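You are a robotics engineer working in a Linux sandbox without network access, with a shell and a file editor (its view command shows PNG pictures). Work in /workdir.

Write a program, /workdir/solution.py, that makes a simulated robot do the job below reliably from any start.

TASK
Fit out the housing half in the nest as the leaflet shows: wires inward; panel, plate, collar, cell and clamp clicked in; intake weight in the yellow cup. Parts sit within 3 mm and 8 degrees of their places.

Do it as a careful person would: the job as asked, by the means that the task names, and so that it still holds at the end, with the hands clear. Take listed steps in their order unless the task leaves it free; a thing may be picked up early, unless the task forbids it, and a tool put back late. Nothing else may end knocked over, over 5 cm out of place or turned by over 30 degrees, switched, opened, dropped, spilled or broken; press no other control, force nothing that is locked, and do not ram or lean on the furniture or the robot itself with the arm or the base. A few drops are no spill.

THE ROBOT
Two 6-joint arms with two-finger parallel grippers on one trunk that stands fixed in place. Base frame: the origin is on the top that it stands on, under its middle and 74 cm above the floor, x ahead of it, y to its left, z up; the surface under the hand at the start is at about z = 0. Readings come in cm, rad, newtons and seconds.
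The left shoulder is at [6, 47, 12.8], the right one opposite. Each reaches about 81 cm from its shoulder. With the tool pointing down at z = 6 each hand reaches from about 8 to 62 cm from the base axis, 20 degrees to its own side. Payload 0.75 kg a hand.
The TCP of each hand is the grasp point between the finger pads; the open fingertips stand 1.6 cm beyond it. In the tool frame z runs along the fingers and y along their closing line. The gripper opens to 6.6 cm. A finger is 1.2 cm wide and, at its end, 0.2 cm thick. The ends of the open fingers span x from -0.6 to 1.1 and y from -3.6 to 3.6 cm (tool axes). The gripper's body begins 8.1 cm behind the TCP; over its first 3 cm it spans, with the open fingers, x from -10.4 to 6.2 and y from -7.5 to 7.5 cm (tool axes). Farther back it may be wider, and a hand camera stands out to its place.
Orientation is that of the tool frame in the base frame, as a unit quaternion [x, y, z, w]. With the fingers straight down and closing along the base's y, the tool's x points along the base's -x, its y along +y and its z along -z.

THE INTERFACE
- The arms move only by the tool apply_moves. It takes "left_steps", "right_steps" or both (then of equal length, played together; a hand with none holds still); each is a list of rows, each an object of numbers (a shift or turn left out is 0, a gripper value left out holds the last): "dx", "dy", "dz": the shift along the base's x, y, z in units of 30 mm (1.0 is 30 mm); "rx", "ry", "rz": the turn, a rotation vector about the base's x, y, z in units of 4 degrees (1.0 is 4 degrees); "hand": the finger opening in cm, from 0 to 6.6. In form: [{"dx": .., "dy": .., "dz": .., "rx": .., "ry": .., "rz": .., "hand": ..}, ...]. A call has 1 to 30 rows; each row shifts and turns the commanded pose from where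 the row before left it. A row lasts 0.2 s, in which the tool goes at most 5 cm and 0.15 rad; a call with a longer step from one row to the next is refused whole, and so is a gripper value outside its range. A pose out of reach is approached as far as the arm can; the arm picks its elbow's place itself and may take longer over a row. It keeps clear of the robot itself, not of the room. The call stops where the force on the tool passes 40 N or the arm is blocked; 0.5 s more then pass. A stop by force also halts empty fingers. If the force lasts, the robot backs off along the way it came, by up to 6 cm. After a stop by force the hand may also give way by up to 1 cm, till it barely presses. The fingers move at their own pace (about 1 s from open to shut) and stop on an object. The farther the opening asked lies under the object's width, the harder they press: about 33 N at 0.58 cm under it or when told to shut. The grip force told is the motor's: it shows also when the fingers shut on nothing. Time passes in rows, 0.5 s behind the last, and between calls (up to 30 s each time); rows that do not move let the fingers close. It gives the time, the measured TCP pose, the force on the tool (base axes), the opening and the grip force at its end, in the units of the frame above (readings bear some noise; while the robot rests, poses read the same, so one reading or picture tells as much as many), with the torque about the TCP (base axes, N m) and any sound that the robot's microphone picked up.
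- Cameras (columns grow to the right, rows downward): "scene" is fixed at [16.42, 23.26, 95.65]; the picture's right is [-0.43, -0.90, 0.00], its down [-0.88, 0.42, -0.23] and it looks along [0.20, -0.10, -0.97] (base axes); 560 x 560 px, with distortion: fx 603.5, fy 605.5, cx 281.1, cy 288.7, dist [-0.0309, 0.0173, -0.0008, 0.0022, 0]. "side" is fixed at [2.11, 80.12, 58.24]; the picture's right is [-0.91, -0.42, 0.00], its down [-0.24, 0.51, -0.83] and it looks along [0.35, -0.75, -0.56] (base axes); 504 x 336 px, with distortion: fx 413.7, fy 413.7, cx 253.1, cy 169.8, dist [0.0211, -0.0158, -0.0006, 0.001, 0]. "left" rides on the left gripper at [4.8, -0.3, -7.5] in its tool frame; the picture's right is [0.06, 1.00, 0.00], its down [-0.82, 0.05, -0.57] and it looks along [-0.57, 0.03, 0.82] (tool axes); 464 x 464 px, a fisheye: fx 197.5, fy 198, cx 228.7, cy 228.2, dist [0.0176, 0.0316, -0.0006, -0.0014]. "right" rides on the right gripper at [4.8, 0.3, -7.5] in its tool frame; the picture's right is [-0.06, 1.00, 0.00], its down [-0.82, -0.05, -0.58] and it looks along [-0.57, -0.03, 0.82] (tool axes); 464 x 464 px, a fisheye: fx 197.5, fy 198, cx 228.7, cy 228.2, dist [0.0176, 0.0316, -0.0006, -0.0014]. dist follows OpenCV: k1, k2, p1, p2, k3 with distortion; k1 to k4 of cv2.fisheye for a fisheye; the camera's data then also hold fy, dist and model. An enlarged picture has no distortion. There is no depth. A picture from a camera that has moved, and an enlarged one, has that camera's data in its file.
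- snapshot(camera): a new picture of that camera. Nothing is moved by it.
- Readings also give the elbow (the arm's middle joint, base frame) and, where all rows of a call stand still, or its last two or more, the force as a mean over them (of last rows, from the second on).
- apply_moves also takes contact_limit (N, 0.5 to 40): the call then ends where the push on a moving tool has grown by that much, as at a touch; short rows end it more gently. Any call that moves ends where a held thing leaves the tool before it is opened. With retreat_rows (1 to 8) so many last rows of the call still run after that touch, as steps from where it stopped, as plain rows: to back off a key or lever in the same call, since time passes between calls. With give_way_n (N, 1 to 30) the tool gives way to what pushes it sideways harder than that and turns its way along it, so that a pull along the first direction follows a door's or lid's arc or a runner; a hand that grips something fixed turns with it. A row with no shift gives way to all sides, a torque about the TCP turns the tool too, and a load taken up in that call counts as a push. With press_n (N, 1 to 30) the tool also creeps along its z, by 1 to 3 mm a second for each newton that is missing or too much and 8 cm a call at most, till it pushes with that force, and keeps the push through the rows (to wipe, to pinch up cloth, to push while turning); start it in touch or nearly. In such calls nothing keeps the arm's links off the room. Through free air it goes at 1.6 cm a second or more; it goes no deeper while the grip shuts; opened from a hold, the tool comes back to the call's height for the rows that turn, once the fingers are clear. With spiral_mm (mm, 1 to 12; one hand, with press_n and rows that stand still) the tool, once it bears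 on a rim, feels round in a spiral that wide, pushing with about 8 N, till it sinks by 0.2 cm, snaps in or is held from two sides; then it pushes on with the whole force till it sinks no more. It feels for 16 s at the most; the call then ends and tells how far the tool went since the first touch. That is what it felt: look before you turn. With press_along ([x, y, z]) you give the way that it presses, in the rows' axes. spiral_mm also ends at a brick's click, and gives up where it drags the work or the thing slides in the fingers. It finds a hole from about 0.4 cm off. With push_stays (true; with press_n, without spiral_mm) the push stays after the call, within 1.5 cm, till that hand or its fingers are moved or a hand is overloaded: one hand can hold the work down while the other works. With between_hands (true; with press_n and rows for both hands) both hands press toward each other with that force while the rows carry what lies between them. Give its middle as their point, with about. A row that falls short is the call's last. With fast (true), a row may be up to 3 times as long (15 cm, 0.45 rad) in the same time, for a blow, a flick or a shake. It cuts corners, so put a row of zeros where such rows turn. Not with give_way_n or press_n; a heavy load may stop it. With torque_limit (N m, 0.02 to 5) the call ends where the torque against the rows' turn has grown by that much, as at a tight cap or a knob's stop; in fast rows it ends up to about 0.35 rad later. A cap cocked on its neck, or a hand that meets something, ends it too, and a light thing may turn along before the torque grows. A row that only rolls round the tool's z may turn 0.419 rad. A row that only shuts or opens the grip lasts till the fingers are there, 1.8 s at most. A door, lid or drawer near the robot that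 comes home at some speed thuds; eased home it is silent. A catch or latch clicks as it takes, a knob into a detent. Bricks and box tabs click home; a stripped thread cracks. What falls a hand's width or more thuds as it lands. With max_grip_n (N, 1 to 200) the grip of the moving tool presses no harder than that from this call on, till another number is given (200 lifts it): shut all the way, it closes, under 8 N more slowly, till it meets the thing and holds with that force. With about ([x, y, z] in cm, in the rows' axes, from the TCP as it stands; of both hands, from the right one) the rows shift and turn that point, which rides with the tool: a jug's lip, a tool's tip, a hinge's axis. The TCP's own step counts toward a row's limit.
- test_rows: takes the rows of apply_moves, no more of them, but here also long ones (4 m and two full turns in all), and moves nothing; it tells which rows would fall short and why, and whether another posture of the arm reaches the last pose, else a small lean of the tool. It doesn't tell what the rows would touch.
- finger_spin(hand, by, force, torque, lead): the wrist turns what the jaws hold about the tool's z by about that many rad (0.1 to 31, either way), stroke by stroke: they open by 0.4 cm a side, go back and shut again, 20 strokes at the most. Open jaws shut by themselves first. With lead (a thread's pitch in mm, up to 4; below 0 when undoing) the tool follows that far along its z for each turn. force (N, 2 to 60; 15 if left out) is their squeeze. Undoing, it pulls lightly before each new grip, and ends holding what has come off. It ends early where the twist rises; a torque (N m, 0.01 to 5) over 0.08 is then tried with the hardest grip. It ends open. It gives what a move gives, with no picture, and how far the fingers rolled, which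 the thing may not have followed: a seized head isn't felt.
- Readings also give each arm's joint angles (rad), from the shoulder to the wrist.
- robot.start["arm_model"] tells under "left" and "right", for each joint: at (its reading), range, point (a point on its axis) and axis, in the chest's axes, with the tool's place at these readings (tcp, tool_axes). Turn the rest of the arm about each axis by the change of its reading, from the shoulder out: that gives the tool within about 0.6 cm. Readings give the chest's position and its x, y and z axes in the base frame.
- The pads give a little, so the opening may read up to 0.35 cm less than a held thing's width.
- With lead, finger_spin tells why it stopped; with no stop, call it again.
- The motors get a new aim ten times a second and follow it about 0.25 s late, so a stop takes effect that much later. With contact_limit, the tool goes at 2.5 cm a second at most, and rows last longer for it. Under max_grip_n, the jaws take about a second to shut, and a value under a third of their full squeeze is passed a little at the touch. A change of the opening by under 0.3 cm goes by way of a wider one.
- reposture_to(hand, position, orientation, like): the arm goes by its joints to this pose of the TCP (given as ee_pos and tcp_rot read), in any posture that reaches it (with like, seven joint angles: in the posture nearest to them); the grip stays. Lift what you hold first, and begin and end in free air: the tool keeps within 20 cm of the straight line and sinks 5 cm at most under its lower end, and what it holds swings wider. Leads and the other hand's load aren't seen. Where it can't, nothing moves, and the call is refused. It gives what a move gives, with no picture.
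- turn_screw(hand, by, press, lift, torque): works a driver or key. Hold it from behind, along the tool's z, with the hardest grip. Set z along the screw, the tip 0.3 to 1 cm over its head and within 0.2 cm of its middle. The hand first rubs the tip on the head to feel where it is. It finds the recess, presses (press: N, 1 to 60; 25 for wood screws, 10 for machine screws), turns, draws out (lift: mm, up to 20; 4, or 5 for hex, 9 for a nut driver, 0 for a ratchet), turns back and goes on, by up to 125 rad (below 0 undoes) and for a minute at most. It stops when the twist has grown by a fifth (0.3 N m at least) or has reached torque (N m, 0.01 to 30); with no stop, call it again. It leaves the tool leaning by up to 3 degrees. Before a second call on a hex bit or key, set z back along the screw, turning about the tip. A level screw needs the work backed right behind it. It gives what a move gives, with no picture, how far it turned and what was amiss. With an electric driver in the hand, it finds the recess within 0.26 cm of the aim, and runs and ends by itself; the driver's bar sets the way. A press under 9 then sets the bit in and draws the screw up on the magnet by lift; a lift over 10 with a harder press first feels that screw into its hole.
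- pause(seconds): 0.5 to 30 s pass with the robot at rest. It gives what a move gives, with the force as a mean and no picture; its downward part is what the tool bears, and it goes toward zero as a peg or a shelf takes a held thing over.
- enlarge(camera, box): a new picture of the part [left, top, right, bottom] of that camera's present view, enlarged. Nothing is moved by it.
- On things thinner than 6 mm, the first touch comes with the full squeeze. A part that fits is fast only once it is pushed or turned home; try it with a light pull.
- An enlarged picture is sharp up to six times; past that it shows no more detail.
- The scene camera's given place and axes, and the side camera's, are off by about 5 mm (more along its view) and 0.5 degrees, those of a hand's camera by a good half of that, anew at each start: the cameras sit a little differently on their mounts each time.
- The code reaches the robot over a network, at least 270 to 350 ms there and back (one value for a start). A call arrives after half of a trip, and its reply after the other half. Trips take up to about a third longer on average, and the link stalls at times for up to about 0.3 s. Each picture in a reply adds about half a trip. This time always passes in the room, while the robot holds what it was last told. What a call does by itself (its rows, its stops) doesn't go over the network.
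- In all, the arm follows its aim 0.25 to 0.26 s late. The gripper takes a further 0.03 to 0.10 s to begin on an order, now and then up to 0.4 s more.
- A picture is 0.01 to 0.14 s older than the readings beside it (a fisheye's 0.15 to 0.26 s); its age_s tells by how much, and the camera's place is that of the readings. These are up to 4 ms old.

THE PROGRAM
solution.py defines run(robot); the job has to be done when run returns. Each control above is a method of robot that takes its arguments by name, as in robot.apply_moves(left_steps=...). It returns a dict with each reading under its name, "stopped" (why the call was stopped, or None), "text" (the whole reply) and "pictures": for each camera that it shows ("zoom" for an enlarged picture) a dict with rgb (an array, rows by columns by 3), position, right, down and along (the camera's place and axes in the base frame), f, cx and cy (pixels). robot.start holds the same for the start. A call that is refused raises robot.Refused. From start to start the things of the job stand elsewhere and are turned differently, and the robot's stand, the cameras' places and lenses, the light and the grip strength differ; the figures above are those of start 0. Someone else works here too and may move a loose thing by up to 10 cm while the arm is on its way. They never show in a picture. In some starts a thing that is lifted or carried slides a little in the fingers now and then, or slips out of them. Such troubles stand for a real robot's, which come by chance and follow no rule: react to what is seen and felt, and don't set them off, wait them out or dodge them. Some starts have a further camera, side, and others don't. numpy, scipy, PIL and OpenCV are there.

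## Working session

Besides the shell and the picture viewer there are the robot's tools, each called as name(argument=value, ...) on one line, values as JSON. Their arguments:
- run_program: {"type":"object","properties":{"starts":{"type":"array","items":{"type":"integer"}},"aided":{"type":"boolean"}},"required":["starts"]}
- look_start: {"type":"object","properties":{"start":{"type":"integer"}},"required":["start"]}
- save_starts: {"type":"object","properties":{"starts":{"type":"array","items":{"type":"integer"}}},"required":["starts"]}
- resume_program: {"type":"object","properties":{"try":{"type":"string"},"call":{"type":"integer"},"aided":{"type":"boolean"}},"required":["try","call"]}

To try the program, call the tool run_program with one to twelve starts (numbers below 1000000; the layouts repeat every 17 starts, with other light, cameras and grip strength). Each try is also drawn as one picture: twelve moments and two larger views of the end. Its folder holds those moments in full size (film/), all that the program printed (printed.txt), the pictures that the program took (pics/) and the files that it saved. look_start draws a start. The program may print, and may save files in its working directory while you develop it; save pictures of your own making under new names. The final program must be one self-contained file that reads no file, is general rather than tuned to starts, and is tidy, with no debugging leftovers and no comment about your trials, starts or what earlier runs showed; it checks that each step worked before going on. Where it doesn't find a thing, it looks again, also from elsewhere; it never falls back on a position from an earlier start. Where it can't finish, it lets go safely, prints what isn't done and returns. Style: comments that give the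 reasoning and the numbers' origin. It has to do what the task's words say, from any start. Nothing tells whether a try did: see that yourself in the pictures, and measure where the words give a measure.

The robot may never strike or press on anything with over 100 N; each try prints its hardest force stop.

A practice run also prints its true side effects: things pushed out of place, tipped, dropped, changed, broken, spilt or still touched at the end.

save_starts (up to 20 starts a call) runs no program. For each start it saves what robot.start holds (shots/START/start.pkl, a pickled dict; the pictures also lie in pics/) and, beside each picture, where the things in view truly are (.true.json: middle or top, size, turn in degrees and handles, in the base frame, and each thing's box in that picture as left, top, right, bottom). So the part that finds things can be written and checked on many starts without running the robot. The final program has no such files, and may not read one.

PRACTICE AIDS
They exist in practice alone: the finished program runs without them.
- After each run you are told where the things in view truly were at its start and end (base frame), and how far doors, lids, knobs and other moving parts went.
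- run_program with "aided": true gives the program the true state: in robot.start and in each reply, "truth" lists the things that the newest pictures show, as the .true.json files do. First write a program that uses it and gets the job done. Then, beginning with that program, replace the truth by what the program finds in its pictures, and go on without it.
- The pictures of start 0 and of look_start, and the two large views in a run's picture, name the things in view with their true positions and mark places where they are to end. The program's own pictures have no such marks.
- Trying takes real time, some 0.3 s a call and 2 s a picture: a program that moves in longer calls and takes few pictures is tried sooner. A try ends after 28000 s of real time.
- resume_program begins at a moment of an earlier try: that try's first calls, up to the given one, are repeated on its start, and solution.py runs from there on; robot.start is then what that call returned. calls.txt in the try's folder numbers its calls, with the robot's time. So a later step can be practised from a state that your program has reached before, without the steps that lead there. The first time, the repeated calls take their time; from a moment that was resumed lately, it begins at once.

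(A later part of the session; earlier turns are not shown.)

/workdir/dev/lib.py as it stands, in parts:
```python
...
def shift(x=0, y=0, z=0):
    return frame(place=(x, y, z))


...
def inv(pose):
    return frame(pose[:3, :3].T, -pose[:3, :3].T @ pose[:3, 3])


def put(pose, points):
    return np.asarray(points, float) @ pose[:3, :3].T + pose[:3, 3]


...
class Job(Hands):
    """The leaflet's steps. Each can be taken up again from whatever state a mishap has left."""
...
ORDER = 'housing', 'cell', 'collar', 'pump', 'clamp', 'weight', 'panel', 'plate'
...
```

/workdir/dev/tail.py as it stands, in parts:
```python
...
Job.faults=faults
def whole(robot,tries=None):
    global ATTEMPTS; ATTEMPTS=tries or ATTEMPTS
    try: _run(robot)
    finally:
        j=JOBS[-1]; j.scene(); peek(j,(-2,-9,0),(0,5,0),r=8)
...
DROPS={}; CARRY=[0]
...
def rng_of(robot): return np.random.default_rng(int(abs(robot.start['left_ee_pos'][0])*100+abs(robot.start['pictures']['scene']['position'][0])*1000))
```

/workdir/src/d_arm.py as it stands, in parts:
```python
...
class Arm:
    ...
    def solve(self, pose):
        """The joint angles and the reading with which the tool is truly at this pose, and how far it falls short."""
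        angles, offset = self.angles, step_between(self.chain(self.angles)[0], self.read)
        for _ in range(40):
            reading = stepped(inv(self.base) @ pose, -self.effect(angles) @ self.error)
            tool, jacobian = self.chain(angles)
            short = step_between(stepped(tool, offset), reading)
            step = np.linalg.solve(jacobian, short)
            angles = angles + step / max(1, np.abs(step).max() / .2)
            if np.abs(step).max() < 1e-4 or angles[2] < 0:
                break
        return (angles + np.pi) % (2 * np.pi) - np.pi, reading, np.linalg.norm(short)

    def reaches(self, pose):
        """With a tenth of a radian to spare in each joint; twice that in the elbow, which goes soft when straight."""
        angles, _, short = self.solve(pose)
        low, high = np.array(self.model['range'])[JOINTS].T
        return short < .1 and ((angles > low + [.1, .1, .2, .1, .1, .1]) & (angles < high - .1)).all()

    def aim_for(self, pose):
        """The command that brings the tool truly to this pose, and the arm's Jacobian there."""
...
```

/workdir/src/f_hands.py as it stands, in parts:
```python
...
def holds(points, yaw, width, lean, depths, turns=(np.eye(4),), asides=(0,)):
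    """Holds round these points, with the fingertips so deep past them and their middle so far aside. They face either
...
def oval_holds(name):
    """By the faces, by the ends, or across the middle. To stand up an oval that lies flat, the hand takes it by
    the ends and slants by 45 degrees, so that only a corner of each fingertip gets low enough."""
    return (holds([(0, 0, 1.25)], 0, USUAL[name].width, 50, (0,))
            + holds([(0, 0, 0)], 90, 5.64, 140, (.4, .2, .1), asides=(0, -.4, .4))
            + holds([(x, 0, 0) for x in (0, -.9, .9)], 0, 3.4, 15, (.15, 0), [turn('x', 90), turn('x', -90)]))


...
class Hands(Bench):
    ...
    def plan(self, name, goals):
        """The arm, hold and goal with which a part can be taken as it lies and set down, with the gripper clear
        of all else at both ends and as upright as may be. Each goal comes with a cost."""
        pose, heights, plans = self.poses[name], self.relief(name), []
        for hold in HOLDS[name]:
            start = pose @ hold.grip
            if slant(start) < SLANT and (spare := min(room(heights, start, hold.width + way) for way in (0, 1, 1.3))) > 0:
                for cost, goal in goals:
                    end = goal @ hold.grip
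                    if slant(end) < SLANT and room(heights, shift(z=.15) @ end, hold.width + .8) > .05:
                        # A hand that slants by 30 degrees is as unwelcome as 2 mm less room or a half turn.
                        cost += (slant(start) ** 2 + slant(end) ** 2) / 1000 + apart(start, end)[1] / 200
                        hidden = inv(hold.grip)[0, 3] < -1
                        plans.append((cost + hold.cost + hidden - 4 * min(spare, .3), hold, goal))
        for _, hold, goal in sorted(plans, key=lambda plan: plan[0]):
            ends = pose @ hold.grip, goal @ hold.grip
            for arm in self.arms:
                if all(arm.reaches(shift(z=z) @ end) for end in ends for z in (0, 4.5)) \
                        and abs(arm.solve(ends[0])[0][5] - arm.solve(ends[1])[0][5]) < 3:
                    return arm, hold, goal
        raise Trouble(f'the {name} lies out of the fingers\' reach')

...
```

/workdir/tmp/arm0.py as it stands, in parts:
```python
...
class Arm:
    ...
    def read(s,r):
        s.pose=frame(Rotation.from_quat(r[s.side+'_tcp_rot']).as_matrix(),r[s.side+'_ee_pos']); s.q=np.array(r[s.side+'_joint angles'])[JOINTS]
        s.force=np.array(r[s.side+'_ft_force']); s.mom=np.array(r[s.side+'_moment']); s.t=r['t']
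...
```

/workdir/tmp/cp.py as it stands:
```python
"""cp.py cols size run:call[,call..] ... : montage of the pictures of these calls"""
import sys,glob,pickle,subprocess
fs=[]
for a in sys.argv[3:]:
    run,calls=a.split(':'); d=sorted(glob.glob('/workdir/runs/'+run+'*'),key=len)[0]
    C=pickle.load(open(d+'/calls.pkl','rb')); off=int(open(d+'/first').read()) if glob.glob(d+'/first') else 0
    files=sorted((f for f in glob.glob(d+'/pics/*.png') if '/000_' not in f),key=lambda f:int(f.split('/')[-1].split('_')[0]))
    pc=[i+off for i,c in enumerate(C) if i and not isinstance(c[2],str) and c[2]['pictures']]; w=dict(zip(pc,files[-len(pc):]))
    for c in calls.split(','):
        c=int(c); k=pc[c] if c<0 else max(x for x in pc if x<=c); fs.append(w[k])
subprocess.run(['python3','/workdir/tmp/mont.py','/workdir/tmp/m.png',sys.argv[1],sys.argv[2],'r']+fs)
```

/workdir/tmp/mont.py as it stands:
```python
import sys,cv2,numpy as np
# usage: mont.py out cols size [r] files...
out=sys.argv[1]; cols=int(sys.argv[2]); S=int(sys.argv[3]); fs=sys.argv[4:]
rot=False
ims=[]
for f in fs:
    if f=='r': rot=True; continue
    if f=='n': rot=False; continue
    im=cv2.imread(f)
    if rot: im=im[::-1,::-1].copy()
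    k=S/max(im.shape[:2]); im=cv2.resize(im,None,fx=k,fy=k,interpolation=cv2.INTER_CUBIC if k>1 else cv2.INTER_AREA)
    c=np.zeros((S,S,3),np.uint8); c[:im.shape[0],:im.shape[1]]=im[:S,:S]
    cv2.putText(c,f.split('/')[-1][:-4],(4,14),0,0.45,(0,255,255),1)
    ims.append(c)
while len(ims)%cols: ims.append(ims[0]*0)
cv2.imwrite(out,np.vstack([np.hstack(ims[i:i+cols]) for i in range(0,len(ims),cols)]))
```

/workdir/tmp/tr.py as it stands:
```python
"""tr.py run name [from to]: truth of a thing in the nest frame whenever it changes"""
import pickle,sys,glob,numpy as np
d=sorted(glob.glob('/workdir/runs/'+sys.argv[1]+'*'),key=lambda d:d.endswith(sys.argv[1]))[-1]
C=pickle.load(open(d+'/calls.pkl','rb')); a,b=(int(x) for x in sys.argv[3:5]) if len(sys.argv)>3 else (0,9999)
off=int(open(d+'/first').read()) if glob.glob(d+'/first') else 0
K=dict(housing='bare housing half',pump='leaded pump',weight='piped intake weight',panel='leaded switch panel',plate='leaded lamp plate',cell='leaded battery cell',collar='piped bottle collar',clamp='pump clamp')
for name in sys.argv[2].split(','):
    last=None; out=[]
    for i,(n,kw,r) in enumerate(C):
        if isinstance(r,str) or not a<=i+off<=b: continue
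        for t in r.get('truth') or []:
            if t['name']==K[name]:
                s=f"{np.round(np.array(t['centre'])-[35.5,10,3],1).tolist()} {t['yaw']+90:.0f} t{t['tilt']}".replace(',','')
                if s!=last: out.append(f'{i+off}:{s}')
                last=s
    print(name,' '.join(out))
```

```bash
cd /workdir && python3 - <<'E'
def sub(f,a,b,n=1):
    s=open(f).read(); assert s.count(a)==n,(f,a,s.count(a)); open(f,'w').write(s.replace(a,b))
sub('src/f_hands.py',"holds([(x, 0, 0) for x in (0, -.9, .9)], 0, 3.4, 15,","holds([(x, 0, 0) for x in (0, -.7, .7, -1.3, 1.3, -1.9, 1.9)], 0, 3.35, 15,")
sub('src/f_hands.py','''        for _, hold, goal in sorted(plans, key=lambda plan: plan[0]):
            ends = pose @ hold.grip, goal @ hold.grip
            for arm in self.arms:
                if all(arm.reaches(shift(z=z) @ end) for end in ends for z in (0, 4.5)) \\
                        and abs(arm.solve(ends[0])[0][5] - arm.solve(ends[1])[0][5]) < 3:
                    return arm, hold, goal
''','''        for _, hold, goal in sorted(plans, key=lambda plan: plan[0]):
            ends = pose @ hold.grip, goal @ hold.grip
            for arm in self.arms:
                if all(arm.reaches(shift(z=z) @ end) for z in (4.5, 0) for end in ends) \\
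                        and abs(arm.solve(ends[0])[0][5] - arm.solve(ends[1])[0][5]) < 3:
                    return arm, hold, goal
''')
sub('src/d_arm.py','''        """With a tenth of a radian to spare in each joint; twice that in the elbow, which goes soft when straight."""
''','''        """With a tenth of a radian to spare in each joint; twice that in the elbow, which goes soft when straight.
        The wrist, 20 cm behind the tool, gets no farther than 61 cm from the shoulder."""
        shoulder = self.robot.start['chest position'] + self.chest_axes @ self.model['point'][1]
        if np.linalg.norm(put(inv(self.base) @ pose, [0, 0, -20]) - shoulder) > 62:
            return False
''')
sub('src/d_arm.py'," or angles[2] < 0:",":")
sub('dev/tail.py',"def whole(robot,tries=None):\n","def whole(robot,tries=None,upto=None):\n    global ORDER\n    if upto: ORDER=ORDER[:ORDER.index(upto)+1]; Job.faults=lambda j:[]\n")
E
cat > tmp/main.py <<'E'
def main(robot):
    rng=rng_of(robot)
    if rng.random()<.5: DROPS['panel']=[rng.uniform(1.5,6),rng.uniform(6,24)]; DROPS['plate']=[rng.uniform(1.5,14)]
    else: DROPS['plate']=[rng.uniform(1.5,5),rng.uniform(4,10),rng.uniform(9,15)]
    whole(robot,6)
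E
python3 build.py dev/tail.py tmp/main.py; cd tmp; python3 tp.py | sed 's/  */ /g; s/\. / /g; s/\[ /[/g; s/ \]/]/g; s/handy False //' | grep -E "^(plate)" | cut -c1-150 | head -6;  python3 tp.py | tail -1
```

```text
plate True 2.571016917978034
plate [11 -8.4 0 -48 0 0] left 5.64 tip [0 0.4 -0.2] slant 23 25 lean 1.0 room 1.44 goal [11 9 -0 0 0 0.] 2.7s
plate [11 -10.6 -0.3 50 0 0] left 5.64 tip [-0 -0.1 -0.8] slant 20 20 lean 1.0 room 1.02 goal [8 15 -3 90 0 0.] 9.5s
plate [11 -12.2 -1.7 90 0 0] left 5.64 tip [-0 -0.1 0.1] slant 20 20 lean 1.0 room 0.15 goal [8 15 -3 90 0 0.] 7.2s
plate [12 -6.8 -1.7 -90 0 0] left 3.35 tip [1.6 0.1 -0] slant 10 10 lean 1.0 room 0.19 goal [8 15 -3 -90 0 0.] 1.9s
plate [6.8 -11 -1.7 90 0 20] left 3.35 tip [-0.3 -0.1 -0] slant 15 15 lean 1.0 room 0.15 goal [8 15 -3 90 0 0.] 11.3s
weight [ -3.4 -14.1  -1.3   0.    0.   20. ] handy True right 0.62 tip [-0.   2.9 -0.2] slant 5 5 lean 1.0 room 0.29 goal [ -6. -14.  -1.   0.   0.   0.] 0.4s
```

run_program(starts=[1,2,3,4,5,7,9,13], aided=true)

```text
start 1: the program ran to its end; ended at 1552 s after 431 calls; force stops 0; side effects: none; picture: runs/032_start1/film.png
truly, at the start (base frame, cm): bare housing half middle [28.1, 35.5, 0.8], turned -84.0 degrees; leaded pump middle [46.7, 9.7, 3.0], turned -90.0 degrees; piped intake weight middle [40.7, -3.6, 1.7], turned 90.0 degrees; leaded switch panel middle [46.7, 19.4, 3.0], turned -90.0 degrees; leaded lamp plate middle [46.7, 0.5, 3.0], turned -90.0 degrees; leaded battery cell middle [41.7, 13.8, 2.5], turned -180.0 degrees; piped bottle collar middle [44.3, 4.2, 3.0], turned -90.0 degrees; pump clamp middle [26.8, 30.6, 1.3], turned -67.0 degrees; crank case middle [35.5, -13.5, 3.6], turned -90.0 degrees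; large motor middle [44.0, -13.5, 3.2], turned -90.0 degrees; short intake tube middle [41.2, 1.4, 2.0]; diaphragm holder middle [27.0, -16.5, 0.7], turned -90.0 degrees; wobble plate middle [37.0, -21.5, 0.9], turned -90.0 degrees; short feed tube middle [46.9, 5.0, 3.3]; brass cam middle [45.0, -21.5, 0.6], turned -90.0 degrees; black cell wire middle [43.6, 11.7, 1.7]
truly, at the end (base frame, cm): bare housing half middle [33.5, 12.0, 2.6], turned -106.0 degrees; leaded pump middle [39.0, 10.1, 4.4], turned -106.0 degrees; piped intake weight middle [30.1, -1.3, 1.7], turned 77.0 degrees; leaded switch panel middle [35.7, 18.3, 4.5], turned -94.0 degrees; leaded lamp plate middle [46.5, 0.8, 3.0], turned -90.0 degrees; leaded battery cell middle [32.0, 21.0, 2.8], turned -106.0 degrees; piped bottle collar middle [35.1, 5.4, 3.8], turned -105.0 degrees; pump clamp middle [39.3, 11.6, 4.8], turned -106.0 degrees; diaphragm holder middle [27.0, -16.5, 0.7], turned -90.0 degrees; wobble plate middle [37.0, -21.5, 0.9], turned -90.0 degrees; crank case middle [35.5, -13.5, 3.6], turned -90.0 degrees; brass cam middle [45.0, -21.5, 0.6], turned -90.0 degrees; large motor middle [44.0, -13.5, 3.2], turned -90.0 degrees
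DROP panel from [11.1  9.5  2.4] to [11.   7.2 -0.5] -14 t33
seat_panel induced
DROP panel from [-2.3 11.4  5.9] to [-1.5 12.8 -1.4] 180 t119
seat_panel induced
seat_panel the left hand has met something
seat_panel the panel did not click in
seat_panel the panel did not click in
seat_panel the left hand has met something
Not done: panel, plate

start 2: the program ran to its end; ended at 1197 s after 344 calls; force stops 0; side effects: none; picture: runs/032_start2/film.png
truly, at the start (base frame, cm): bare housing half middle [40.2, 36.0, 0.8], turned -92.0 degrees; leaded pump middle [46.7, 9.7, 3.0], turned -90.0 degrees; piped intake weight middle [40.7, -3.6, 1.7], turned 90.0 degrees; leaded switch panel middle [46.7, 19.4, 3.0], turned -90.0 degrees; leaded lamp plate middle [46.7, 0.5, 3.0], turned -90.0 degrees; leaded battery cell middle [41.7, 13.8, 2.5], turned -180.0 degrees; piped bottle collar middle [44.3, 4.2, 3.0], turned -90.0 degrees; pump clamp middle [25.4, 33.0, 1.3], turned -85.0 degrees; short intake tube middle [41.2, 1.4, 2.0]; crank case middle [35.5, -13.5, 3.6], turned -90.0 degrees; black motor wire middle [48.7, 16.5, 2.2]; diaphragm holder middle [27.0, -16.5, 0.7], turned -90.0 degrees; red cell wire middle [43.4, 12.2, 1.7]; red motor wire middle [49.8, 16.5, 2.0]; black cell wire middle [43.6, 11.7, 1.7]; large motor middle [44.0, -13.5, 3.2], turned -90.0 degrees
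truly, at the end (base frame, cm): bare housing half middle [29.4, 10.0, 2.0], turned -90.0 degrees; leaded pump middle [35.4, 9.7, 3.0], turned -91.0 degrees; piped intake weight middle [29.4, -3.7, 1.7], turned 90.0 degrees; leaded switch panel middle [35.5, 19.3, 3.0], turned -89.0 degrees; leaded lamp plate middle [35.3, 0.4, 3.0], turned -90.0 degrees; leaded battery cell middle [25.6, 18.3, 2.5], turned -90.0 degrees; piped bottle collar middle [32.9, 4.2, 3.0], turned -89.0 degrees; pump clamp middle [35.4, 11.3, 3.4], turned -90.0 degrees; diaphragm holder middle [27.0, -16.5, 0.7], turned -90.0 degrees; wobble plate middle [37.0, -21.5, 0.9], turned -90.0 degrees; crank case middle [35.5, -13.5, 3.6], turned -90.0 degrees; brass cam middle [45.0, -21.5, 0.6], turned -90.0 degrees; valve plate middle [44.5, -43.5, 0.6], turned -90.0 degrees; large motor middle [44.0, -13.5, 3.2], turned -90.0 degrees; pump head middle [44.5, -52.5, 1.2], turned -90.0 degrees; short intake tube middle [29.9, 1.4, 2.0]
seat_housing stopped in row 6 (left hand): the held thing left the tool; the commanded pose is now the measured one
seat_plate the left hand has met something
DROP plate from [11.4 -9.5  2.8] to [12.6 -8.5  0.2] 0 t43
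seat_plate induced
DROP plate from [10.1  7.4  3.8] to [10.7  7.1 -0.2] 2 t9
seat_plate induced
DROP plate from [7.9 2.  3.7] to [7.6 2.  3.9] 0 t5
seat_plate induced
faults []
Done.

start 3: the program ran to its end; ended at 1348 s after 374 calls; force stops 0; side effects: none; picture: runs/032_start3/film.png
truly, at the start (base frame, cm): bare housing half middle [35.5, 35.7, 0.8], turned -95.0 degrees; leaded pump middle [46.7, 9.7, 3.0], turned -90.0 degrees; piped intake weight middle [40.7, -3.6, 1.7], turned 90.0 degrees; leaded switch panel middle [46.7, 19.4, 3.0], turned -90.0 degrees; leaded lamp plate middle [46.7, 0.5, 3.0], turned -90.0 degrees; leaded battery cell middle [41.7, 13.8, 2.5], turned -180.0 degrees; piped bottle collar middle [44.3, 4.2, 3.0], turned -90.0 degrees; pump clamp middle [14.9, 25.1, 1.3], turned -107.0 degrees; crank case middle [35.5, -13.5, 3.6], turned -90.0 degrees; short intake tube middle [41.2, 1.4, 2.0]; red cell wire middle [43.4, 12.2, 1.7]; diaphragm holder middle [27.0, -16.5, 0.7], turned -90.0 degrees; black motor wire middle [48.7, 16.5, 2.2]; black cell wire middle [43.6, 11.7, 1.7]; red motor wire middle [49.8, 16.5, 2.0]; large motor middle [44.0, -13.5, 3.2], turned -90.0 degrees
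truly, at the end (base frame, cm): bare housing half middle [29.7, 10.2, 2.0], turned -91.0 degrees; leaded pump middle [35.6, 10.0, 3.0], turned -92.0 degrees; piped intake weight middle [29.6, -3.6, 1.7], turned 90.0 degrees; leaded switch panel middle [44.4, 22.6, 1.4], turned 90.0 degrees; leaded lamp plate middle [46.8, 0.6, 3.0], turned -88.0 degrees; leaded battery cell middle [25.9, 18.5, 2.5], turned -90.0 degrees; piped bottle collar middle [33.1, 4.3, 3.0], turned -89.0 degrees; pump clamp middle [35.6, 11.4, 3.4], turned -90.0 degrees; diaphragm holder middle [27.0, -16.5, 0.7], turned -90.0 degrees; wobble plate middle [37.0, -21.5, 0.9], turned -90.0 degrees; crank case middle [35.5, -13.5, 3.6], turned -90.0 degrees; brass cam middle [45.0, -21.5, 0.6], turned -90.0 degrees; large motor middle [44.0, -13.5, 3.2], turned -90.0 degrees; short intake tube middle [30.1, 1.5, 2.0]
DROP panel from [9.8 9.2 4.5] to [ 9.5 11.4 -0.3] -3 t5
seat_panel induced
DROP panel from [7.  9.4 6.3] to [ 6.9 13.7 -2. ] 180 t109
seat_panel induced
seat_panel the panel did not click in
seat_panel the left hand has met something
seat_panel the left hand has met something
seat_panel the left hand has met something
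Not done: panel, plate

start 4: the program ran to its end; ended at 1179 s after 335 calls; force stops 0; side effects: none; picture: runs/032_start4/film.png
truly, at the start (base frame, cm): bare housing half middle [28.2, 35.2, 0.8], turned -101.0 degrees; leaded pump middle [46.7, 9.7, 3.0], turned -90.0 degrees; piped intake weight middle [40.7, -3.6, 1.7], turned 90.0 degrees; leaded switch panel middle [46.7, 19.4, 3.0], turned -90.0 degrees; leaded lamp plate middle [46.7, 0.5, 3.0], turned -90.0 degrees; leaded battery cell middle [41.7, 13.8, 2.5], turned -180.0 degrees; piped bottle collar middle [44.3, 4.2, 3.0], turned -90.0 degrees; pump clamp middle [13.1, 17.2, 1.3], turned -115.0 degrees; short intake tube middle [41.2, 1.4, 2.0]; crank case middle [35.5, -13.5, 3.6], turned -90.0 degrees; large motor middle [44.0, -13.5, 3.2], turned -90.0 degrees; short feed tube middle [46.9, 5.0, 3.3]; diaphragm holder middle [27.0, -16.5, 0.7], turned -90.0 degrees; wobble plate middle [37.0, -21.5, 0.9], turned -90.0 degrees; black cell wire middle [43.6, 11.7, 1.7]; red cell wire middle [43.4, 12.2, 1.7]
truly, at the end (base frame, cm): bare housing half middle [31.2, 12.9, 2.4], turned -93.0 degrees; leaded pump middle [37.0, 12.5, 4.0], turned -94.0 degrees; piped intake weight middle [30.4, -0.9, 1.7], turned 84.0 degrees; leaded switch panel middle [43.3, 24.9, 0.4], turned -61.0 degrees; leaded lamp plate middle [46.8, 0.7, 3.0], turned -89.0 degrees; leaded battery cell middle [27.7, 21.3, 2.6], turned -91.0 degrees; piped bottle collar middle [34.3, 6.9, 3.6], turned -91.0 degrees; pump clamp middle [37.0, 13.8, 4.4], turned -93.0 degrees; diaphragm holder middle [27.0, -16.5, 0.7], turned -90.0 degrees; wobble plate middle [37.0, -21.5, 0.9], turned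 -90.0 degrees; crank case middle [35.5, -13.5, 3.6], turned -90.0 degrees; brass cam middle [45.0, -21.5, 0.6], turned -90.0 degrees; valve plate middle [44.5, -43.5, 0.6], turned -90.0 degrees; large motor middle [44.0, -13.5, 3.2], turned -90.0 degrees; pump head middle [44.5, -52.5, 1.2], turned -90.0 degrees
seat_weight the fingers missed the weight
DROP panel from [10.5  9.4  3.5] to [ 9.9 13.8 -1.3] -29 t5
seat_panel induced
seat_panel the left hand has met something
seat_panel the left hand has met something
DROP panel from [4.4 9.2 8.2] to [ 6.2 10.8 -1.6] 83 t90
seat_panel induced
seat_panel the panel lies out of the fingers' reach
seat_panel the panel lies out of the fingers' reach
Not done: panel, plate

start 5: the program ran to its end; ended at 901 s after 273 calls; force stops 0; side effects: none; picture: runs/032_start5/film.png
truly, at the start (base frame, cm): bare housing half middle [29.1, 35.5, 0.8], turned -101.0 degrees; leaded pump middle [46.7, 9.7, 3.0], turned -90.0 degrees; piped intake weight middle [40.7, -3.6, 1.7], turned 90.0 degrees; leaded switch panel middle [46.7, 19.4, 3.0], turned -90.0 degrees; leaded lamp plate middle [46.7, 0.5, 3.0], turned -90.0 degrees; leaded battery cell middle [41.7, 13.8, 2.5], turned -180.0 degrees; piped bottle collar middle [44.3, 4.2, 3.0], turned -90.0 degrees; pump clamp middle [15.7, 26.9, 1.3], turned -66.0 degrees; short intake tube middle [41.2, 1.4, 2.0]; crank case middle [35.5, -13.5, 3.6], turned -90.0 degrees; diaphragm holder middle [27.0, -16.5, 0.7], turned -90.0 degrees; large motor middle [44.0, -13.5, 3.2], turned -90.0 degrees; short feed tube middle [46.9, 5.0, 3.3]; black cell wire middle [43.6, 11.7, 1.7]; red cell wire middle [43.4, 12.2, 1.7]; wobble plate middle [37.0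, -21.5, 0.9], turned -90.0 degrees
truly, at the end (base frame, cm): bare housing half middle [29.5, 10.2, 2.0], turned -92.0 degrees; leaded pump middle [35.4, 9.8, 3.0], turned -92.0 degrees; piped intake weight middle [29.5, -3.6, 1.7], turned 93.0 degrees; leaded switch panel middle [35.7, 19.3, 3.0], turned -91.0 degrees; leaded lamp plate middle [35.1, 0.5, 3.0], turned -91.0 degrees; leaded battery cell middle [25.8, 18.5, 2.5], turned -91.0 degrees; piped bottle collar middle [32.8, 4.3, 3.0], turned -91.0 degrees; pump clamp middle [35.5, 11.3, 3.4], turned -92.0 degrees; diaphragm holder middle [27.0, -16.5, 0.7], turned -90.0 degrees; wobble plate middle [37.0, -21.5, 0.9], turned -90.0 degrees; crank case middle [35.5, -13.5, 3.6], turned -90.0 degrees; brass cam middle [45.0, -21.5, 0.6], turned -90.0 degrees; valve plate middle [44.5, -43.5, 0.6], turned -90.0 degrees; large motor middle [44.0, -13.5, 3.2], turned -90.0 degrees; pump head middle [44.5, -52.5, 1.2], turned -90.0 degrees; short intake tube middle [29.9, 1.5, 2.0]
DROP plate from [10.1 -9.8  2.8] to [ 10.1 -10.1   0.8] 4 t5
seat_plate induced
seat_plate a pose is out of reach
DROP plate from [  2.1 -11.3   2.7] to [  1.6 -11.7  -0.3] -1 t3
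seat_plate induced
DROP plate from [ -0.3 -11.8   3.2] to [ -0.4 -12.2  -0.3] -1 t8
seat_plate induced
faults []
Done.

start 7: the program ran to its end; ended at 820 s after 266 calls; force stops 0; side effects: none; picture: runs/032_start7/film.png
truly, at the start (base frame, cm): bare housing half middle [37.7, 34.9, 0.8], turned -79.0 degrees; leaded pump middle [46.7, 9.7, 3.0], turned -90.0 degrees; piped intake weight middle [40.7, -3.6, 1.7], turned 90.0 degrees; leaded switch panel middle [46.7, 19.4, 3.0], turned -90.0 degrees; leaded lamp plate middle [46.7, 0.5, 3.0], turned -90.0 degrees; leaded battery cell middle [41.7, 13.8, 2.5], turned -180.0 degrees; piped bottle collar middle [44.3, 4.2, 3.0], turned -90.0 degrees; pump clamp middle [19.3, 31.3, 1.3], turned -118.0 degrees; crank case middle [35.5, -13.5, 3.6], turned -90.0 degrees; diaphragm holder middle [27.0, -16.5, 0.7], turned -90.0 degrees; short intake tube middle [41.2, 1.4, 2.0]; large motor middle [44.0, -13.5, 3.2], turned -90.0 degrees; wobble plate middle [37.0, -21.5, 0.9], turned -90.0 degrees; short feed tube middle [46.9, 5.0, 3.3]; red cell wire middle [43.4, 12.2, 1.7]; black cell wire middle [43.6, 11.7, 1.7]
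truly, at the end (base frame, cm): bare housing half middle [29.7, 10.1, 2.0], turned -90.0 degrees; leaded pump middle [35.7, 9.8, 3.0], turned -90.0 degrees; piped intake weight middle [29.5, -3.6, 1.7], turned 89.0 degrees; leaded switch panel middle [35.7, 19.4, 3.0], turned -89.0 degrees; leaded lamp plate middle [35.6, 0.5, 3.0], turned -89.0 degrees; leaded battery cell middle [25.8, 18.3, 2.5], turned -90.0 degrees; piped bottle collar middle [33.2, 4.3, 3.0], turned -89.0 degrees; pump clamp middle [35.6, 11.4, 3.4], turned -90.0 degrees; diaphragm holder middle [27.0, -16.5, 0.7], turned -90.0 degrees; wobble plate middle [37.0, -21.5, 0.9], turned -90.0 degrees; crank case middle [35.5, -13.5, 3.6], turned -90.0 degrees; brass cam middle [45.0, -21.5, 0.6], turned -90.0 degrees; valve plate middle [44.5, -43.5, 0.6], turned -90.0 degrees; large motor middle [44.0, -13.5, 3.2], turned -90.0 degrees; short intake tube middle [30.1, 1.5, 2.0]
seat_clamp the clamp is not where it should be
DROP plate from [11.2 -9.4  1. ] to [11.  -9.6  0. ] 2 t1
seat_plate induced
DROP plate from [  7.8 -10.4   3.1] to [  7.8 -10.3   3. ] 2 t2
seat_plate induced
faults []
Done.

start 9: the program ran to its end; ended at 824 s after 244 calls; force stops 0; side effects: none; picture: runs/032_start9/film.png
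truly, at the start (base frame, cm): bare housing half middle [37.7, 33.3, 0.8], turned -93.0 degrees; leaded pump middle [46.7, 9.7, 3.0], turned -90.0 degrees; piped intake weight middle [40.7, -3.6, 1.7], turned 90.0 degrees; leaded switch panel middle [46.7, 19.4, 3.0], turned -90.0 degrees; leaded lamp plate middle [46.7, 0.5, 3.0], turned -90.0 degrees; leaded battery cell middle [41.7, 13.8, 2.5], turned -180.0 degrees; piped bottle collar middle [44.3, 4.2, 3.0], turned -90.0 degrees; pump clamp middle [14.8, 17.6, 1.3], turned -59.0 degrees; crank case middle [35.5, -13.5, 3.6], turned -90.0 degrees; large motor middle [44.0, -13.5, 3.2], turned -90.0 degrees; diaphragm holder middle [27.0, -16.5, 0.7], turned -90.0 degrees; wobble plate middle [37.0, -21.5, 0.9], turned -90.0 degrees; short intake tube middle [41.2, 1.4, 2.0]; brass cam middle [45.0, -21.5, 0.6], turned -90.0 degrees; short feed tube middle [46.9, 5.0, 3.3]; black cell wire middle [43.6, 11.7, 1.7]
truly, at the end (base frame, cm): bare housing half middle [29.5, 10.0, 2.0], turned -90.0 degrees; leaded pump middle [35.5, 9.8, 3.0], turned -90.0 degrees; piped intake weight middle [29.4, -3.7, 1.7], turned 90.0 degrees; leaded switch panel middle [37.8, 24.2, 0.9], turned 90.0 degrees; leaded lamp plate middle [46.8, 0.5, 3.0], turned -87.0 degrees; leaded battery cell middle [25.6, 18.2, 2.5], turned -90.0 degrees; piped bottle collar middle [33.0, 4.2, 3.0], turned -89.0 degrees; pump clamp middle [35.5, 11.2, 3.4], turned -90.0 degrees; diaphragm holder middle [27.0, -16.5, 0.7], turned -90.0 degrees; wobble plate middle [37.0, -21.5, 0.9], turned -90.0 degrees; crank case middle [35.5, -13.5, 3.6], turned -90.0 degrees; brass cam middle [45.0, -21.5, 0.6], turned -90.0 degrees; valve plate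 middle [44.5, -43.5, 0.6], turned -90.0 degrees; large motor middle [44.0, -13.5, 3.2], turned -90.0 degrees; pump head middle [44.5, -52.5, 1.2], turned -90.0 degrees; short intake tube middle [30.0, 1.4, 2.0]
seat_weight stopped in row 9 (left hand): the held thing left the tool; the commanded pose is now the measured one
DROP panel from [9.  9.4 5.1] to [10.   9.6  0. ] 0 t12
seat_panel induced
DROP panel from [-2.3 11.4  6.4] to [ 2.3 14.2 -2.1] 180 t102
seat_panel induced
seat_panel the panel lies out of the fingers' reach
seat_panel the panel lies out of the fingers' reach
seat_panel the panel lies out of the fingers' reach
seat_panel the panel lies out of the fingers' reach
Not done: panel, plate

start 13: the program ran to its end; ended at 1442 s after 424 calls; force stops 0; side effects: none; picture: runs/032_start13/film.png
truly, at the start (base frame, cm): bare housing half middle [36.8, 34.8, 0.8], turned -72.0 degrees; leaded pump middle [46.7, 9.7, 3.0], turned -90.0 degrees; piped intake weight middle [40.7, -3.6, 1.7], turned 90.0 degrees; leaded switch panel middle [46.7, 19.4, 3.0], turned -90.0 degrees; leaded lamp plate middle [46.7, 0.5, 3.0], turned -90.0 degrees; leaded battery cell middle [41.7, 13.8, 2.5], turned -180.0 degrees; piped bottle collar middle [44.3, 4.2, 3.0], turned -90.0 degrees; pump clamp middle [19.9, 29.7, 1.3], turned -108.0 degrees; red cell wire middle [43.4, 12.2, 1.7]; crank case middle [35.5, -13.5, 3.6], turned -90.0 degrees; black cell wire middle [43.6, 11.7, 1.7]; black motor wire middle [48.7, 16.5, 2.2]; large motor middle [44.0, -13.5, 3.2], turned -90.0 degrees; red motor wire middle [49.8, 16.6, 2.0]; diaphragm holder middle [27.0, -16.5, 0.7], turned -90.0 degrees; short intake tube middle [41.2, 1.4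, 2.0]
truly, at the end (base frame, cm): bare housing half middle [29.5, 9.9, 2.0], turned -90.0 degrees; leaded pump middle [35.5, 9.8, 3.0], turned -90.0 degrees; piped intake weight middle [29.5, -3.7, 1.7], turned 90.0 degrees; leaded switch panel middle [35.4, 19.4, 3.0], turned -89.0 degrees; leaded lamp plate middle [35.6, 0.5, 3.0], turned -89.0 degrees; leaded battery cell middle [25.5, 18.1, 2.5], turned -89.0 degrees; piped bottle collar middle [33.1, 4.2, 3.0], turned -89.0 degrees; pump clamp middle [35.5, 11.3, 3.4], turned -89.0 degrees; diaphragm holder middle [27.0, -16.5, 0.7], turned -90.0 degrees; wobble plate middle [37.0, -21.5, 0.9], turned -90.0 degrees; crank case middle [35.5, -13.5, 3.6], turned -90.0 degrees; brass cam middle [45.0, -21.5, 0.6], turned -90.0 degrees; valve plate middle [44.5, -43.5, 0.6], turned -90.0 degrees; large motor middle [44.0, -13.5, 3.2], turned -90.0 degrees; pump head middle [44.5, -52.5, 1.2], turned -90.0 degrees; short intake tube middle [30.1, 1.4, 2.0]
DROP panel from [11.   9.5  2.3] to [10.4 13.1 -1.3] -15 t5
seat_panel induced
DROP panel from [4.7 9.7 7.6] to [ 6.5 16.3 -1.3] -24 t32
seat_panel induced
DROP plate from [10.2 -9.8  2.6] to [10.1 -9.3  0.7] 3 t24
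seat_plate induced
faults ['housing', 'weight']
faults []
Done.
```

```bash
cd /workdir && cat > PL <<'E'
#!/bin/bash
# PL run name from to: recovery log with truth
d=$(ls -d /workdir/runs/$1 2>/dev/null || ls -d /workdir/runs/$1* | head -1)
awk -v a=${3:-0} -v b=${4:-9999} '$1>=a && $1<=b' $d/log.txt | grep -E "PRINT|plan |fingers|press|v2 .*$2|REFUSED" | sed 's/  */ /g; s/\[ /[/g; s/ \]/]/g; s/PRINT //; s/ | nest \([0-9.]*\)\/.*/ n\1/; s/housing [0-9.]*\/[0-9]* \[[^]]*\] | //; s/\([0-9]\.[0-9]\)[0-9]\([] ]\)/\1\2/g; s/fit [0-9]* v2 //' | cut -c1-120
python3 /workdir/tmp/tr.py $(basename $d) $2 ${3:-0} ${4:-9999} | fold -w 2000 | cut -c1-${5:-900}
E
chmod +x PL; grep -n "DROP" runs/032_start{1,3,4,9}/log.txt | cut -d: -f1,3 | cut -c10-30; ./PL 032_start3 panel 205 330
```

```text
start1/log.txt:187 PR
start1/log.txt:245 PR
start3/log.txt:173 PR
start3/log.txt:199 PR
start4/log.txt:199 PR
start4/log.txt:279 PR
start9/log.txt:191 PR
start9/log.txt:217 PR
212 plan panel [6.9 13.6 -2.4 -113.1 4.3 0.3]
212 plan left 5.6 tip [-0. -0. 0.3] slant 5 20 goal [8. 15. -3. -90. 0. 0.]
216 panel 0.89/213 [6.8 13.6 -2.2 -109.9 1.8 2.0] n0.65
219 panel 0.86/203 [6.8 13.7 -2.2 -109.9 1.6 1.9] n0.63
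221 fingers left 0 -> 5.5 tip [6.8 14.1 -2.4 1.3 -0.1 91.9]
225 panel 0.88/194 [7.7 15.1 -0.0 -90.2 -0.9 0.3] n0.61
228 panel 0.89/193 [7.8 15.1 -1.2 -90.2 0.2 0.2] n0.60
230 fingers left 6.4 -> 6.3 tip [7.9 15.4 -2.5 0.3 -20.0 89.2]
242 plan panel [8.1 14.9 -2.7 -84.0 1.5 -3.8]
242 plan left 5.6 tip [0. -0.5 -0.5] slant 44 40 goal [11. 9. -0. 0. 0. 0.]
246 panel 0.79/155 [8.1 14.9 -2.7 -82.3 1.7 -3.2] n0.56
249 panel 0.75/157 [8.1 14.8 -2.7 -82.5 1.2 -2.9] n0.56
251 fingers left 0 -> 5.4 tip [8.1 14.3 -2.2 -1.7 -42.6 -91.6]
256 panel 0.55/110 [11.0 9.3 1.4 0.2 -0.3 -0.0] n0.33
256 panel 0.51/109 [11.0 9.7 1.5 -0.7 -0.5 0.5] n0.59
260 panel 0.54/108 [11.2 9.6 1.2 -0.3 0.0 -0.1] n0.34
260 panel 0.56/122 [11.1 9.9 1.5 -1.7 -0.1 0.5] n0.66
269 fingers left 6.4 -> 6.4 tip [11.2 8.4 -0.1 0.1 40.8 -89.9]
281 plan panel [10.7 10.4 0.2 -45.8 -10.8 8.4]
281 plan left 5.6 tip [0. 0.4 -0.2] slant 23 25 goal [11. 9. -0. 0. 0. 0.]
285 panel 0.92/217 [10.7 10.5 0.2 -44.0 -9.9 7.4] n0.49
288 panel 0.96/233 [10.6 10.5 0.2 -44.1 -9.8 7.5] n0.59
290 fingers left 0 -> 5.5 tip [10.7 10.6 -0.2 -10.2 19.0 94.2]
295 panel 0.93/210 [11.2 9.4 2.4 0.2 0.4 -0.5] n0.70
298 panel 0.93/205 [11.2 9.5 1.5 0.1 0.1 -0.4] n0.76
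301 fingers left 6.4 -> 6.4 tip [11.2 9.8 -0.0 -0.6 -25.0 90.7]
317 panel 0.99/205 [11.1 9.5 -0.0 -9.8 -3.8 -0.2] n0.47
319 fingers left 0 -> 0.5 tip [11.4 9.7 1.1 10.9 28.2 -175.4]
324 panel 0.90/74 [-1.9 11.7 3.2 0.5 -0.2 -1.0] n0.71
327 panel 0.74/56 [0.1 9.4 2.0 -0.3 0.3 -0.8] n0.76
330 panel 0.77/59 [0.2 9.5 1.0 -0.1 0.3 -1.1] n0.77
panel 205:[6.9 13.7 -2.0] 180 t109 221:[6.8 13.7 -2.0] 180 t108 222:[6.6 13.8 3.5] 178 t108 223:[7.9 15.1 -0.1] -37 t89 224:[8.0 15.1 -0.1] -37 t89 225:[8.0 15.1 0.0] -40 t89 226:[8.1 15.1 -1.2] -4 t88 228:[8.1 15.1 -1.2] -6 t88 229:[8.1 15.0 -2.4] -5 t88 230:[8.1 15.0 -2.6] -29 t90 250:[8.1 15.0 -2.6] -38 t90 251:[8.0 15.1 -2.6] -36 t90 252:[7.9 15.1 2.0] 59 t89 253:[10.9 9.1 2.1] -1 t8 254:[11.0 9.3 2.1] -1 t8 257:[11.0 9.6 1.6] -1 t8 258:[11.2 9.6 1.9] -1 t8 260:[11.2 9.6 2.0] -1 t8 261:[11.1 9.0 0.8] -2 t7 262:[11.2 9.0 0.8] -2 t7 263:[11.1 9.0 0.8] -3 t7 264:[11.1 9.1 0.8] -2 t6 266:[11.1 8.9 0.8] -3 t6 267:[11.2 9.1 0.9] -2 t6 268:[11.1 9.0 0.8] -3 t7 269:[10.7 10.4 0.3] -4 t45 270:[10.7 10.5 0.3] -3 t46 290:[10.6 10.5 0.3] -3 t46 291:[10.4 10.6 3.5] -2 t46 292:[11.2 9.4 2.4] -1 t1 293:[11.2 9.4 2.4] -1 t2 296:[11.2 9.4 1.5] -1 t2 299:[11.1 9.5 0.0] 0 t2 300:[11.2 9.5 0.3] 0 t2 301
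```

```bash
cd /workdir && ./PL 032_start3 panel 330 380 500; python3 tmp/cp.py 4 390 032_start3:249,256,260,281,317,324,327,330
```

```text
330 panel 0.77/59 [0.2 9.5 1.0 -0.1 0.3 -1.1] n0.77
336 press 9 False off [-0.0 -0.0 0.4] F [0.3 -2.4 8.6]
337 press 14 False off [0.0 -0.0 0.3] F [0.8 -3.8 8.4]
337 seat_panel the panel did not click in
338 fingers left 0 -> 0.5 tip [0.7 9.3 1.5 0.7 24.9 179.4]
342 panel 0.83/63 [10.9 9.5 1.7 0.6 0.6 -0.1] n0.45
345 panel 0.83/65 [11.0 9.5 1.4 -0.2 0.2 0.0] n0.44
348 seat_panel the left hand has met something
349 fingers left 0 -> 0.5 tip [11.9 9.3 2.1 1.3 25.6 -179.0]
353 panel 0.92/70 [11.1 9.5 1.4 -0.1 0.0 0.5] n0.42
357 seat_panel the left hand has met something
358 fingers left 0 -> 0.5 tip [11.9 9.3 2.0 1.2 25.9 -179.2]
362 panel 0.99/70 [10.9 9.3 1.1 0.0 0.5 0.3] n0.42
367 seat_panel the left hand has met something
368 fingers left 1.3 -> 1.3 tip [11.8 9.2 2. 1.0 25.7 -179.9]
371 Not done: panel, plate
panel 330:[0.5 9.4 0.7] -1 t5 331:[0.5 9.3 0.4] -1 t10 332:[0.5 9.3 0.4] -1 t9 333:[0.5 9.3 0.3] -1 t9 334:[0.5 9.3 0.3] -1 t8 335:[0.5 9.4 0.2] -1 t8 336:[0.5 9.4 0.1] -1 t7 338:[0.5 9.3 0.1] -1 t7 339:[0.3 9.6 2.9] 0 t6 340:[11.2 9.5 1.5] 0 t6 343:[11.3 9.5 1.2] 1 t7 345:[11.3 9.5 1.3] 1 t7 346:[11.7 9.3 0.8] 0 t5 347:[11.7 9.3 0.7] 0 t5 348:[11.7 9.3 0.7] 0 t4 350:[11.5 9.4 0.8] 1 t4 351:[11.3 9.5 1.2] 1 t3 354:[11.5 9.3 0.8] 0 t3 357:[11.5 9.3 0.7] 0 t4 359:[11.4 9.3 0.8] 0 t4 360:[11.1 9.4 
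```

View /workdir/tmp/m.png

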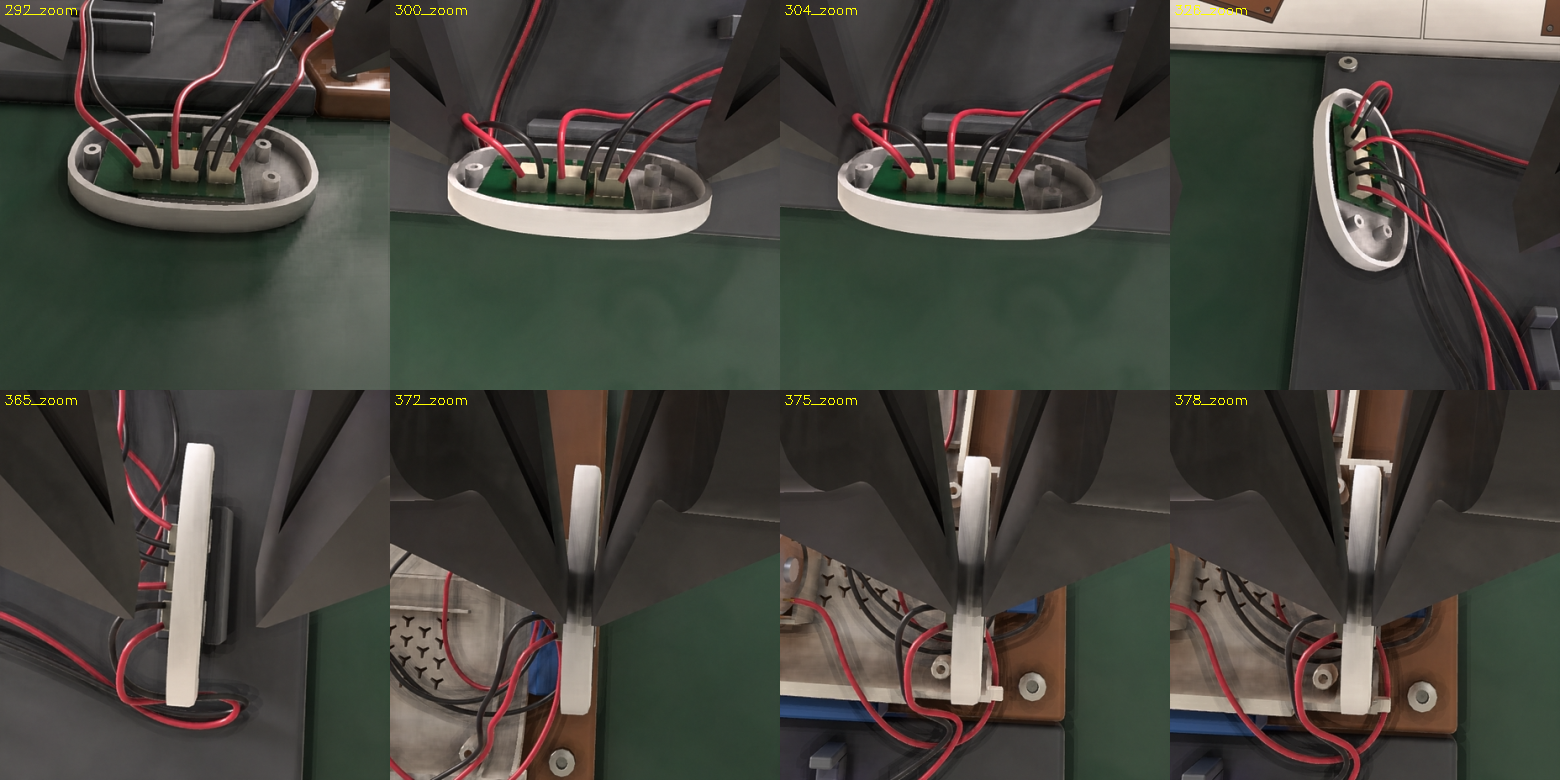

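```bash
cd /workdir && ./PL 032_start1 panel 245 431 10 | grep -v "^[0-9]* panel" ; python3 tmp/tr.py 032_start1 housing 180 431 | cut -c1-700; ./PL 032_start9 panel 217 244 100
```

```text
245 DROP panel from [-2.3 11.4 5.9] to [-1.5 12.8 -1.4] 180 t119
245 seat_panel induced
246 fingers left 0 -> 0.0 tip [-1.8 11.4 7.1 0.4 25.7 -178.8]
247 fingers left 1.3 -> 1.3 tip [-1.9 11.4 7.1 0.4 25.5 -179.2]
258 plan panel [-1.3 12.7 -1.6 -120.2 -15.2 -25.0]
258 plan left 3.3 tip [0.3 0.1 -0.] slant 30 10 goal [8. 15. -3. -90. 0. 0.]
266 fingers left 0 -> 3.2 tip [-1.0 12.5 -1.5 -28.2 -4.8 -31.1]
278 fingers left 4.1 -> 4.2 tip [8.3 15. -2.5 -0.2 10.7 -2.8]
290 plan panel [8.3 14.6 -2.6 -89.8 0.5 -3.7]
290 plan left 5.6 tip [0. -0.4 -0.6] slant 50 40 goal [11. 9. -0. 0. 0. 0.]
299 fingers left 0 -> 5.4 tip [8.1 14.0 -2.3 -0.6 -49.6 -93.2]
312 fingers left 6.4 -> 6.4 tip [11.1 9.0 -0.5 -0.0 40.9 -90.2]
333 fingers left 0 -> 0.4 tip [11.7 9.5 1.1 1.2 20.9 -179.4]
344 seat_panel the left hand has met something
345 fingers left 0 -> 0.4 tip [-0.1 10.1 2.9 0.8 25.9 176.7]
355 fingers left 1.3 -> 1.3 tip [11.7 9.5 1.4 0.4 24.9 -179.9]
373 fingers left 0 -> 0.4 tip [11.7 9.5 1.5 0.8 23.1 179.9]
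388 press 9 False off [-0.0 0.1 -0.2] F [2.4 -2.6 -1.5]
389 press 14 False off [-0.1 0.2 -0.3] F [0.8 -0.7 -3.]
389 seat_panel the panel did not click in
390 fingers left 0 -> 0.4 tip [-0.8 11.6 0.9 -0.4 24.4 174.5]
410 press 9 False off [0.1 -0.1 0.6] F [-1.2 -0.4 11.7]
411 press 14 False off [0.1 -0.1 0.5] F [-0.5 -0.2 9.5]
411 seat_panel the panel did not click in
412 fingers left 0 -> 0.4 tip [1.2 11.0 1.8 0.3 25.5 165.8]
423 seat_panel the left hand has met something
425 fingers left 1.3 -> 1.4 tip [1.1 9.1 2.9 1.1 26.2 162.9]
428 Not done: panel, plate
panel 245:
] -17 t7 4
housing 180:[-6.0 0.0 -1.0] 0 t0 268:[-4.3 2.3 -0.7] -14 t8 274:[-4.3 2.3 -0.7] -13 t8 275:[-4.3 2.4 -0.7] -14 t9 301:[-4.3 2.4 -0.7] -14 t8 309:[-4.3 2.4 -0.6] -14 t8 339:[-4.2 2.2 0.5] -16 t10 342:[-3.8 2.4 2.1] -14 t18 343:[-3.4 2.7 3.3] -11 t26 344:[-3.2 2.6 3.1] -9 t25 346:[-2.7 1.9 -0.4] -3 t8 379:[-2.7 1.8 -0.4] -4 t8 382:[-2.3 1.7 -0.4] -6 t8 385:[-2.1 1.7 -0.4] -8 t8 386:[-2.2 1.9 -0.3] -9 t8 387:[-2.2 1.9 -0.4] -9 t8 388:[-2.1 1.8 -0.3] -9 t8 389:[-2.1 1.8 -0.4] -9 t8 392:[-2.1 1.9 -0.4] -9 t8 396:[-2.2 1.9 -0.4] -11 t9 399:[-2.1 1.9 -0.4] -14 t9 402:[-2.0 2.0 -0.3] -16 t9 413:[-2.0 2.0 -0.4] -16 t9 418:[-2.1 2.2 -0.3] -16 t9 421:[-2.1 2.2 -0.3] -16 t8 422:[-2.1 2.2 -0.2] -16 t8 42
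217 DROP panel from [-2.3 11.4 6.4] to [2.3 14.2 -2.1] 180 t102
217 seat_panel induced
218 fingers left 0 -> 0.0 tip [-1.8 11.3 7.8 0.0 25.4 -179.7]
219 fingers left 1.3 -> 1.4 tip [-1.8 11.3 7.8 0.0 25.3 -179.7]
239 plan panel [-5.1 7.9 -1.8 148.0 -0.8 -3.1]
239 seat_panel the panel lies out of the fingers' reach
239 plan panel [-5.1 7.9 -1.8 148.0 -0.8 -3.1]
239 seat_panel the panel lies out of the fingers' reach
239 plan panel [-5.1 7.9 -1.8 148.0 -0.8 -3.1]
239 seat_panel the panel lies out of the fingers' reach
239 plan panel [-5.1 7.9 -1.8 148.0 -0.8 -3.1]
239 seat_panel the panel lies out of the fingers' reach
241 Not done: panel, plate
panel 217:[2.3 14.2 -2.1] 180 t102
```

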